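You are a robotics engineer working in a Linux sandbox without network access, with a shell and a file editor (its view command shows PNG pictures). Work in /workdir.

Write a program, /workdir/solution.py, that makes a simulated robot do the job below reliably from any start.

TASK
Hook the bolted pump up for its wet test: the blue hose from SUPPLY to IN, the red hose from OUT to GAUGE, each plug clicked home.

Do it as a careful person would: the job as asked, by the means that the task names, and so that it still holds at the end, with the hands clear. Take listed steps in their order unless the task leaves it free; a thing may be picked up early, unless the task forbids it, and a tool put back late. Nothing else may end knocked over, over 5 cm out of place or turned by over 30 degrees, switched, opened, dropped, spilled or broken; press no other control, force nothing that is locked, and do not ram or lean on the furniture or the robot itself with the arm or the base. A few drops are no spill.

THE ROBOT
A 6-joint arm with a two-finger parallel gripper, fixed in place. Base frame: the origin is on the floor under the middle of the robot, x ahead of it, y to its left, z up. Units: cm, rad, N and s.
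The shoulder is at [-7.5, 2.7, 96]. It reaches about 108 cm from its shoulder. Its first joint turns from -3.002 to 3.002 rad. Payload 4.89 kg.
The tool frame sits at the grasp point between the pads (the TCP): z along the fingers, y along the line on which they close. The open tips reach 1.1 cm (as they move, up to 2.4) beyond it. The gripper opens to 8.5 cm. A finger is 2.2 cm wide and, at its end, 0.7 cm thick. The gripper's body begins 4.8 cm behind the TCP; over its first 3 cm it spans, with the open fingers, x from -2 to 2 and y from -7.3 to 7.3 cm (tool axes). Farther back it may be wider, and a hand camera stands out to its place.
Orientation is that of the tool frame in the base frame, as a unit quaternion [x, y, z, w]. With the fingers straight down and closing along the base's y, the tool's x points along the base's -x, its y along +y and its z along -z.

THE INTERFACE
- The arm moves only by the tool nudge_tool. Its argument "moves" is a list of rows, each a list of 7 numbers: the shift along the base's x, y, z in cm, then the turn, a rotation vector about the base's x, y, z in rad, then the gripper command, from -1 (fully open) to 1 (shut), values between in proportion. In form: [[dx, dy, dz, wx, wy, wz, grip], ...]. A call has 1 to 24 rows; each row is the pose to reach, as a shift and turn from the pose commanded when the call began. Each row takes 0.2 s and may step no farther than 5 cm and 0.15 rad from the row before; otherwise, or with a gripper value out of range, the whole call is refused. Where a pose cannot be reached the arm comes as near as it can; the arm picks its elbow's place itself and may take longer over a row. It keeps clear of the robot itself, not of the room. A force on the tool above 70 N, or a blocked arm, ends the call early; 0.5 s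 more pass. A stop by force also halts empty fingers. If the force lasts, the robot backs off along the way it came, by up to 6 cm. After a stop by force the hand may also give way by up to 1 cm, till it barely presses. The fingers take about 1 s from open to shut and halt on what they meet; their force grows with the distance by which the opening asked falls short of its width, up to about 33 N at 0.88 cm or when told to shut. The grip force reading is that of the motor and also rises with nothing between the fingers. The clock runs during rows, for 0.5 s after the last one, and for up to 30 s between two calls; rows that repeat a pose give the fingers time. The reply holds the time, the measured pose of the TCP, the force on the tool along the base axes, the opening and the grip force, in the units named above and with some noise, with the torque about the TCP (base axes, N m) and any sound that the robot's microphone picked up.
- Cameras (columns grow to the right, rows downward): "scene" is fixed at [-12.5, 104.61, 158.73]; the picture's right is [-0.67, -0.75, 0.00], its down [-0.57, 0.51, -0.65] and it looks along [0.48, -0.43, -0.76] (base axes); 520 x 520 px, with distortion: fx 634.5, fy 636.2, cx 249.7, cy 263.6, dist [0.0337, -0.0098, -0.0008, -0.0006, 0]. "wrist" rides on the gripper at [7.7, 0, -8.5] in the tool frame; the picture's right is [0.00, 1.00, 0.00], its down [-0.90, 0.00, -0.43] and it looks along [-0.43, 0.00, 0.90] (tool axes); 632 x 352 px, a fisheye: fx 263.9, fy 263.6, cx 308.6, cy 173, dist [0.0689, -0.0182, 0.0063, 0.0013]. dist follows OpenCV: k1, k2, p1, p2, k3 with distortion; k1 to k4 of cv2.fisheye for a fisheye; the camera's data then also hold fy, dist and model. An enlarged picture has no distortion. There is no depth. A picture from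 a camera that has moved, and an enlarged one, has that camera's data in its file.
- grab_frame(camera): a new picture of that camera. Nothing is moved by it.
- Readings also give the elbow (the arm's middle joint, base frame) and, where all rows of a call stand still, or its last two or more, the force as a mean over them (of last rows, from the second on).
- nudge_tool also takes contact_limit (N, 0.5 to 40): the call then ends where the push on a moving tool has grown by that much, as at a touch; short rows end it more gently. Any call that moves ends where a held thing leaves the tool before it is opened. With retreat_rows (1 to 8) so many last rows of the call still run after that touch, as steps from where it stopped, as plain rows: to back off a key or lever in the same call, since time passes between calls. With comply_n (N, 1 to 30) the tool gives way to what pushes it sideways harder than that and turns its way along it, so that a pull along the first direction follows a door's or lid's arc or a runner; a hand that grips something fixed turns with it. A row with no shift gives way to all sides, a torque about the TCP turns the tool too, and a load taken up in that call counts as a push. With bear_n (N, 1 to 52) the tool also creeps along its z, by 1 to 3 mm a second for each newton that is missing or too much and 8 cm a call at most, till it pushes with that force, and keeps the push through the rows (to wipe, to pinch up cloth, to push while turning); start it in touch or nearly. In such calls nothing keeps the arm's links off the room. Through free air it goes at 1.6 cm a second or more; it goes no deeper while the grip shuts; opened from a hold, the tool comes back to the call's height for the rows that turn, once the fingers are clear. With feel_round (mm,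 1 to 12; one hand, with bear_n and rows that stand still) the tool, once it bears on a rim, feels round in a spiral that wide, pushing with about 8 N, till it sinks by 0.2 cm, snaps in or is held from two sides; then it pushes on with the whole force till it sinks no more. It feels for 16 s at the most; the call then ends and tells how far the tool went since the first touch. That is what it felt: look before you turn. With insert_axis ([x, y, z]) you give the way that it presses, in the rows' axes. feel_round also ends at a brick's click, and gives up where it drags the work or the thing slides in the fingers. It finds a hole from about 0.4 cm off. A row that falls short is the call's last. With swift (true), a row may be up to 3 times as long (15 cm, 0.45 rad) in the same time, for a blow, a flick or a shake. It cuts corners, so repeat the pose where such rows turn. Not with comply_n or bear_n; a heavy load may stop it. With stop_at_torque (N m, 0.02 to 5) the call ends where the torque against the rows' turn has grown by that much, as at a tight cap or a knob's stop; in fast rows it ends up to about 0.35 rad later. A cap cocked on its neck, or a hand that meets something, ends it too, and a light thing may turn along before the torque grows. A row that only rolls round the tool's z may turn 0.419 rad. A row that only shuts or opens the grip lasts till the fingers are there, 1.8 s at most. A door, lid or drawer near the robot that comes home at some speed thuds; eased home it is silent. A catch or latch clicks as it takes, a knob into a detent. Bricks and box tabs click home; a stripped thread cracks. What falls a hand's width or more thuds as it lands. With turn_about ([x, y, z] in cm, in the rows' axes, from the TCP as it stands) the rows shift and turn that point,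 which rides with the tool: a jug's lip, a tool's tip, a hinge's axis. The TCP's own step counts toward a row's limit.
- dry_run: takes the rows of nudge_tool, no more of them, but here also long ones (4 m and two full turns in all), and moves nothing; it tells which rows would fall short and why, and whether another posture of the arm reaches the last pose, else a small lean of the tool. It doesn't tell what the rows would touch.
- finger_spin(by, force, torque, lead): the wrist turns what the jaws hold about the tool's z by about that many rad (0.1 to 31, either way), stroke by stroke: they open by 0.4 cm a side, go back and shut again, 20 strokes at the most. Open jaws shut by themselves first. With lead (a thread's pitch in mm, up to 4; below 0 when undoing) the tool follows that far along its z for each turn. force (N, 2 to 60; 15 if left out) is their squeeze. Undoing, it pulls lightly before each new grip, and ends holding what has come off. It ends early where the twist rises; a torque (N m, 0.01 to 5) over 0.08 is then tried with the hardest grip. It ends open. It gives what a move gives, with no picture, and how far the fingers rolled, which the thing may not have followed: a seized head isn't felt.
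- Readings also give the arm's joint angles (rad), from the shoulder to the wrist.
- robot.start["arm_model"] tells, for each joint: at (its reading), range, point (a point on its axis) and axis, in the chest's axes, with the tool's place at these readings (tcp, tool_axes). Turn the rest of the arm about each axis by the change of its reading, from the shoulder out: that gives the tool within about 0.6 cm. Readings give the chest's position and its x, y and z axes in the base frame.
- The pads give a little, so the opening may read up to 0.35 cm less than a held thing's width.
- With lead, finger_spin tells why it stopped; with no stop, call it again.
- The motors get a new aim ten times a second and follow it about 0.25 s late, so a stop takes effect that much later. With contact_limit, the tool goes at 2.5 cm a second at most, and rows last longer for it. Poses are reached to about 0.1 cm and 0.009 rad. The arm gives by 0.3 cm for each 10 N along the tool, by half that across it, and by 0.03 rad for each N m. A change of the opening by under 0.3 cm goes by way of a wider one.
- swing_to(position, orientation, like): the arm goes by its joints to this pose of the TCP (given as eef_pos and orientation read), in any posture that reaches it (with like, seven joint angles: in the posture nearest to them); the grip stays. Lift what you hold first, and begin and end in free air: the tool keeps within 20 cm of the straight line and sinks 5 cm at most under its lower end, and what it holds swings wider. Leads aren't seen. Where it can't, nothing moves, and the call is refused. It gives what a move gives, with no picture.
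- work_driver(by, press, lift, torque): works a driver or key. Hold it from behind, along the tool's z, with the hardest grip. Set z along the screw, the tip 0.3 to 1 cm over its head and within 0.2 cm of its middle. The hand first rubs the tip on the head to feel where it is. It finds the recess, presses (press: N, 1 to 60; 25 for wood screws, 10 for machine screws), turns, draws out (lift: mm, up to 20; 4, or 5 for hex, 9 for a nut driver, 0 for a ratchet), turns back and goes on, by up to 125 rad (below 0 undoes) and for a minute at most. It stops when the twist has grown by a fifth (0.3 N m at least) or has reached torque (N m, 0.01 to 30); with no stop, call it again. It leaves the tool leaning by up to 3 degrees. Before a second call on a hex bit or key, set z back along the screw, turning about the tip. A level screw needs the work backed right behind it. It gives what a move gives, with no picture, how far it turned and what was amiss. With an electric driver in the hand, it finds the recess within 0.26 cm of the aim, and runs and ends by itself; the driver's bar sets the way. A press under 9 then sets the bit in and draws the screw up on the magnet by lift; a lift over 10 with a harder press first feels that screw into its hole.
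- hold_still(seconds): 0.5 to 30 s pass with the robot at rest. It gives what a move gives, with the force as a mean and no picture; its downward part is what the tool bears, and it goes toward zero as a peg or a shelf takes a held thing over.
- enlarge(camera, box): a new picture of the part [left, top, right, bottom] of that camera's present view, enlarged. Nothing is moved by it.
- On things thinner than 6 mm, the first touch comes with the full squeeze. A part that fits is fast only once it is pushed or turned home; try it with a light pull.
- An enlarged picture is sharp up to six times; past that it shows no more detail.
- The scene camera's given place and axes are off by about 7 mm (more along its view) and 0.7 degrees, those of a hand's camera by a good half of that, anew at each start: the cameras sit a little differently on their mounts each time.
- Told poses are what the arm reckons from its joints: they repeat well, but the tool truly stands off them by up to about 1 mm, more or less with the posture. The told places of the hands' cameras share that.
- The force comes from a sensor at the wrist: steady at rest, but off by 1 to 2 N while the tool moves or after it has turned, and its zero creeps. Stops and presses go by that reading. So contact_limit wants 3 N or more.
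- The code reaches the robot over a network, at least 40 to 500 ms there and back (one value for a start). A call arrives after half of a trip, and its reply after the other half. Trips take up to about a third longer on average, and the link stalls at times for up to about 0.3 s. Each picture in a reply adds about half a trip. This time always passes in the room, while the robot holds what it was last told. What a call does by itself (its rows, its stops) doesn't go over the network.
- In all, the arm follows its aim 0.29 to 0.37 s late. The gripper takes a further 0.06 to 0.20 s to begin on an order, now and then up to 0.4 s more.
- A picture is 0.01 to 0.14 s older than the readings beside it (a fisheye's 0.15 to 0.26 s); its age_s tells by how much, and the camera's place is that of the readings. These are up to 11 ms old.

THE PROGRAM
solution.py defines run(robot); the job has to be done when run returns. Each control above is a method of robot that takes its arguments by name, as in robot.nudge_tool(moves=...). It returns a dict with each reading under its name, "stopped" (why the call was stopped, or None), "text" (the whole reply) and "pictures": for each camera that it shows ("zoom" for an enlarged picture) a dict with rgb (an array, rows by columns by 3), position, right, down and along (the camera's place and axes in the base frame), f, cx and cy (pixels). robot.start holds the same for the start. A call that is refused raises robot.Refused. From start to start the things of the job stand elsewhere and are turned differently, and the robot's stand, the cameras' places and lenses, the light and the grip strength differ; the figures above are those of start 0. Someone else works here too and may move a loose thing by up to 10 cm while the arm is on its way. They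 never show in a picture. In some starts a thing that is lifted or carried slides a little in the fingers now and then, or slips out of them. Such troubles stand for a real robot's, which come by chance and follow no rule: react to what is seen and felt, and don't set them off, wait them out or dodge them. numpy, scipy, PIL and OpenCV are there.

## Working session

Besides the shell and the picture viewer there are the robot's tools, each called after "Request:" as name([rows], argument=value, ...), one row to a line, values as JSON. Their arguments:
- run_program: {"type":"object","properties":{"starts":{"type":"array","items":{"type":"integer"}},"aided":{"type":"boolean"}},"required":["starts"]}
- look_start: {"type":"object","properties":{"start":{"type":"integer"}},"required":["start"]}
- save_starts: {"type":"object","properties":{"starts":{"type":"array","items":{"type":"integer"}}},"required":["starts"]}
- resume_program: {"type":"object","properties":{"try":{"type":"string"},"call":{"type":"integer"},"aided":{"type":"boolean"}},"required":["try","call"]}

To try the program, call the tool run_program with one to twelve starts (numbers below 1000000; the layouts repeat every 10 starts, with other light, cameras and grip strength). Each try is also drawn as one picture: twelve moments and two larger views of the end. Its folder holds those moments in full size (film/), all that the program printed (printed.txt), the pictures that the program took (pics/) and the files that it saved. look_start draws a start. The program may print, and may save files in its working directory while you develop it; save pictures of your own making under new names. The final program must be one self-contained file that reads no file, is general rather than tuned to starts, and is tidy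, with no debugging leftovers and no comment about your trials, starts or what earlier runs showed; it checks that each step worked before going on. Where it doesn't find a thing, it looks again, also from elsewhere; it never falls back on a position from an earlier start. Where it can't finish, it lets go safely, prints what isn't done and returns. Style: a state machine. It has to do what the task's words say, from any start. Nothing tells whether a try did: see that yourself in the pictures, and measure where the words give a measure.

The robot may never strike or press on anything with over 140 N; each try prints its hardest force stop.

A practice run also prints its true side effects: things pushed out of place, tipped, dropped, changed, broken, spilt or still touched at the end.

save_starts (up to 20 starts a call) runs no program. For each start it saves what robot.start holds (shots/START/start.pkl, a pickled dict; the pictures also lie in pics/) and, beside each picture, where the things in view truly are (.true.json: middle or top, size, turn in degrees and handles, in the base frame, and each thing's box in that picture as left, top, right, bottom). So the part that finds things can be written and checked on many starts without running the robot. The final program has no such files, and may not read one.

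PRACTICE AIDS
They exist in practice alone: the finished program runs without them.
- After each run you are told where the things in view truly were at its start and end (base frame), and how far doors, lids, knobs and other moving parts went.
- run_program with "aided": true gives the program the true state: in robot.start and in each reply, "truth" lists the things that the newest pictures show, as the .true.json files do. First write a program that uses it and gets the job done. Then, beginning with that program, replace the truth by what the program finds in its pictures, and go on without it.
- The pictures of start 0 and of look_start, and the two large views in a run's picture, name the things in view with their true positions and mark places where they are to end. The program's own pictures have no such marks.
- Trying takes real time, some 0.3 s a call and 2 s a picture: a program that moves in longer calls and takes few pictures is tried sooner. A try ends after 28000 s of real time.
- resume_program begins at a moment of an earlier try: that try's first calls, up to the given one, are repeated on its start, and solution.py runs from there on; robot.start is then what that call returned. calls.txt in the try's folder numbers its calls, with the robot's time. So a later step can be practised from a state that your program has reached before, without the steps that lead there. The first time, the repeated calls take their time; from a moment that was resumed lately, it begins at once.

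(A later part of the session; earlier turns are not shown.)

View /workdir/v/ends.png

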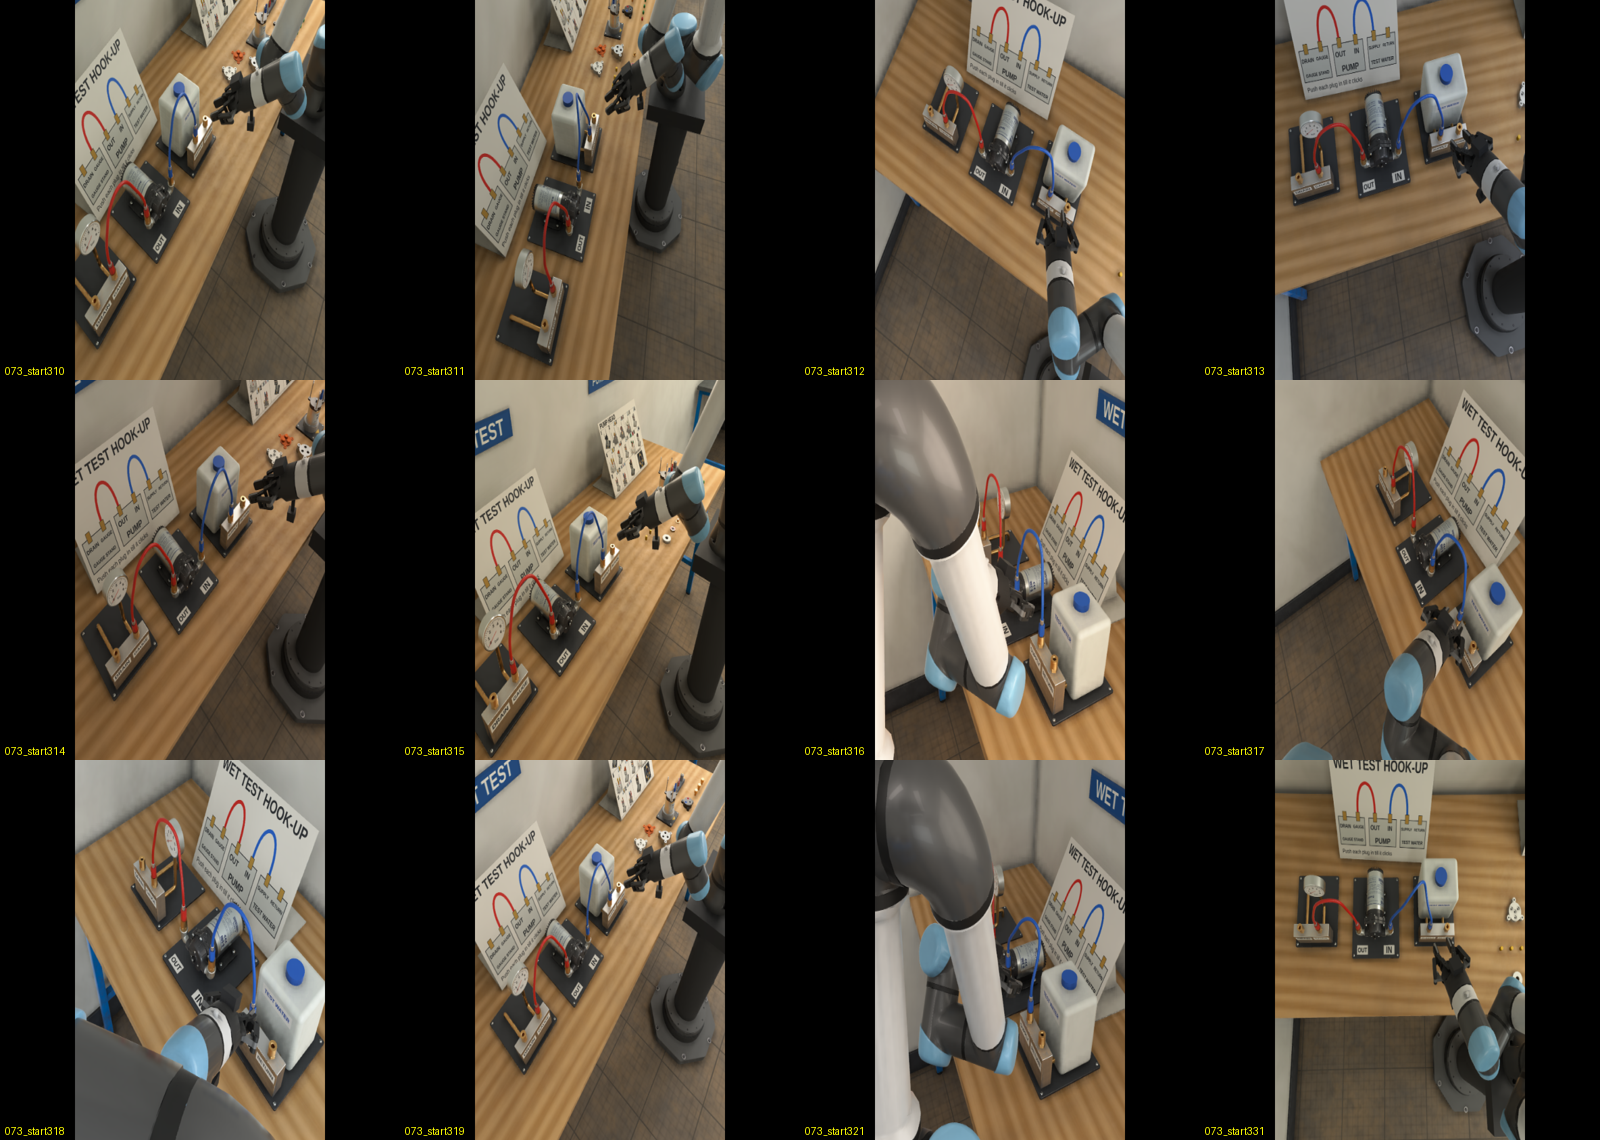

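View /workdir/v/held321.png

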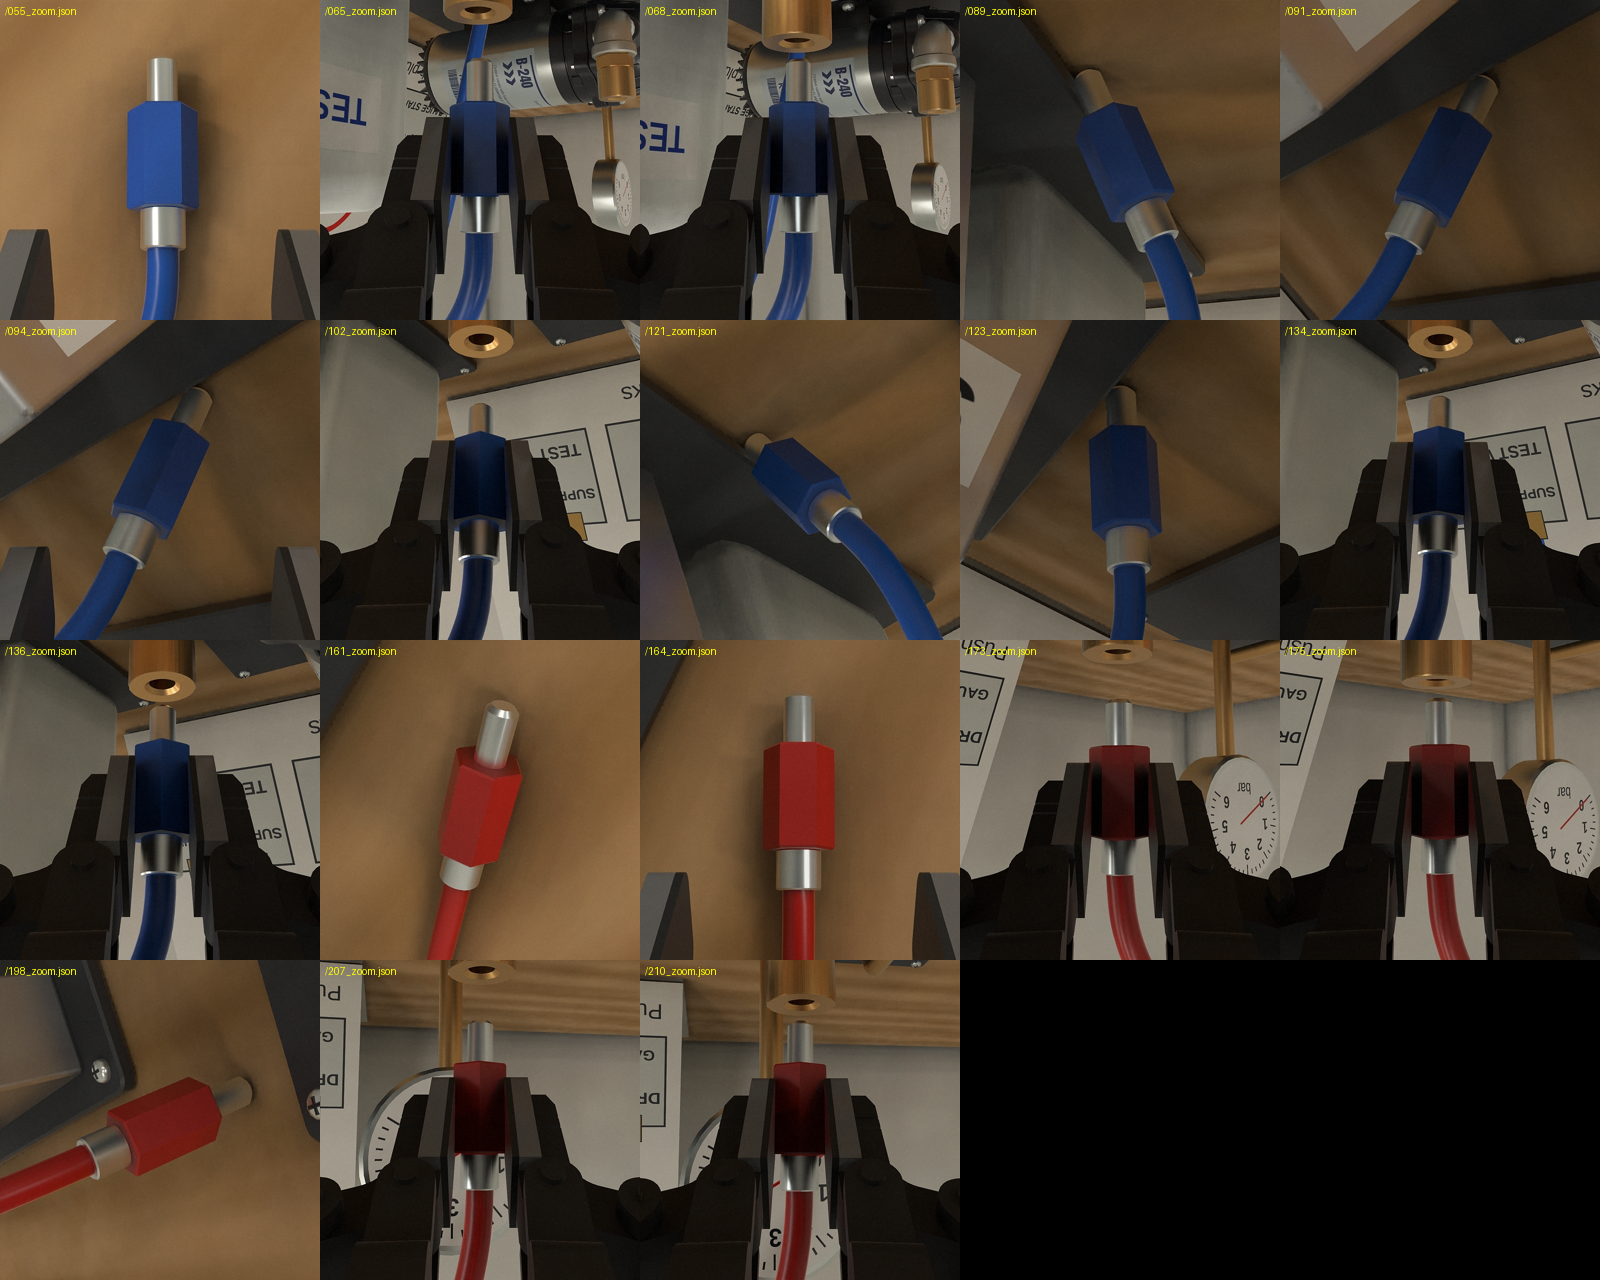

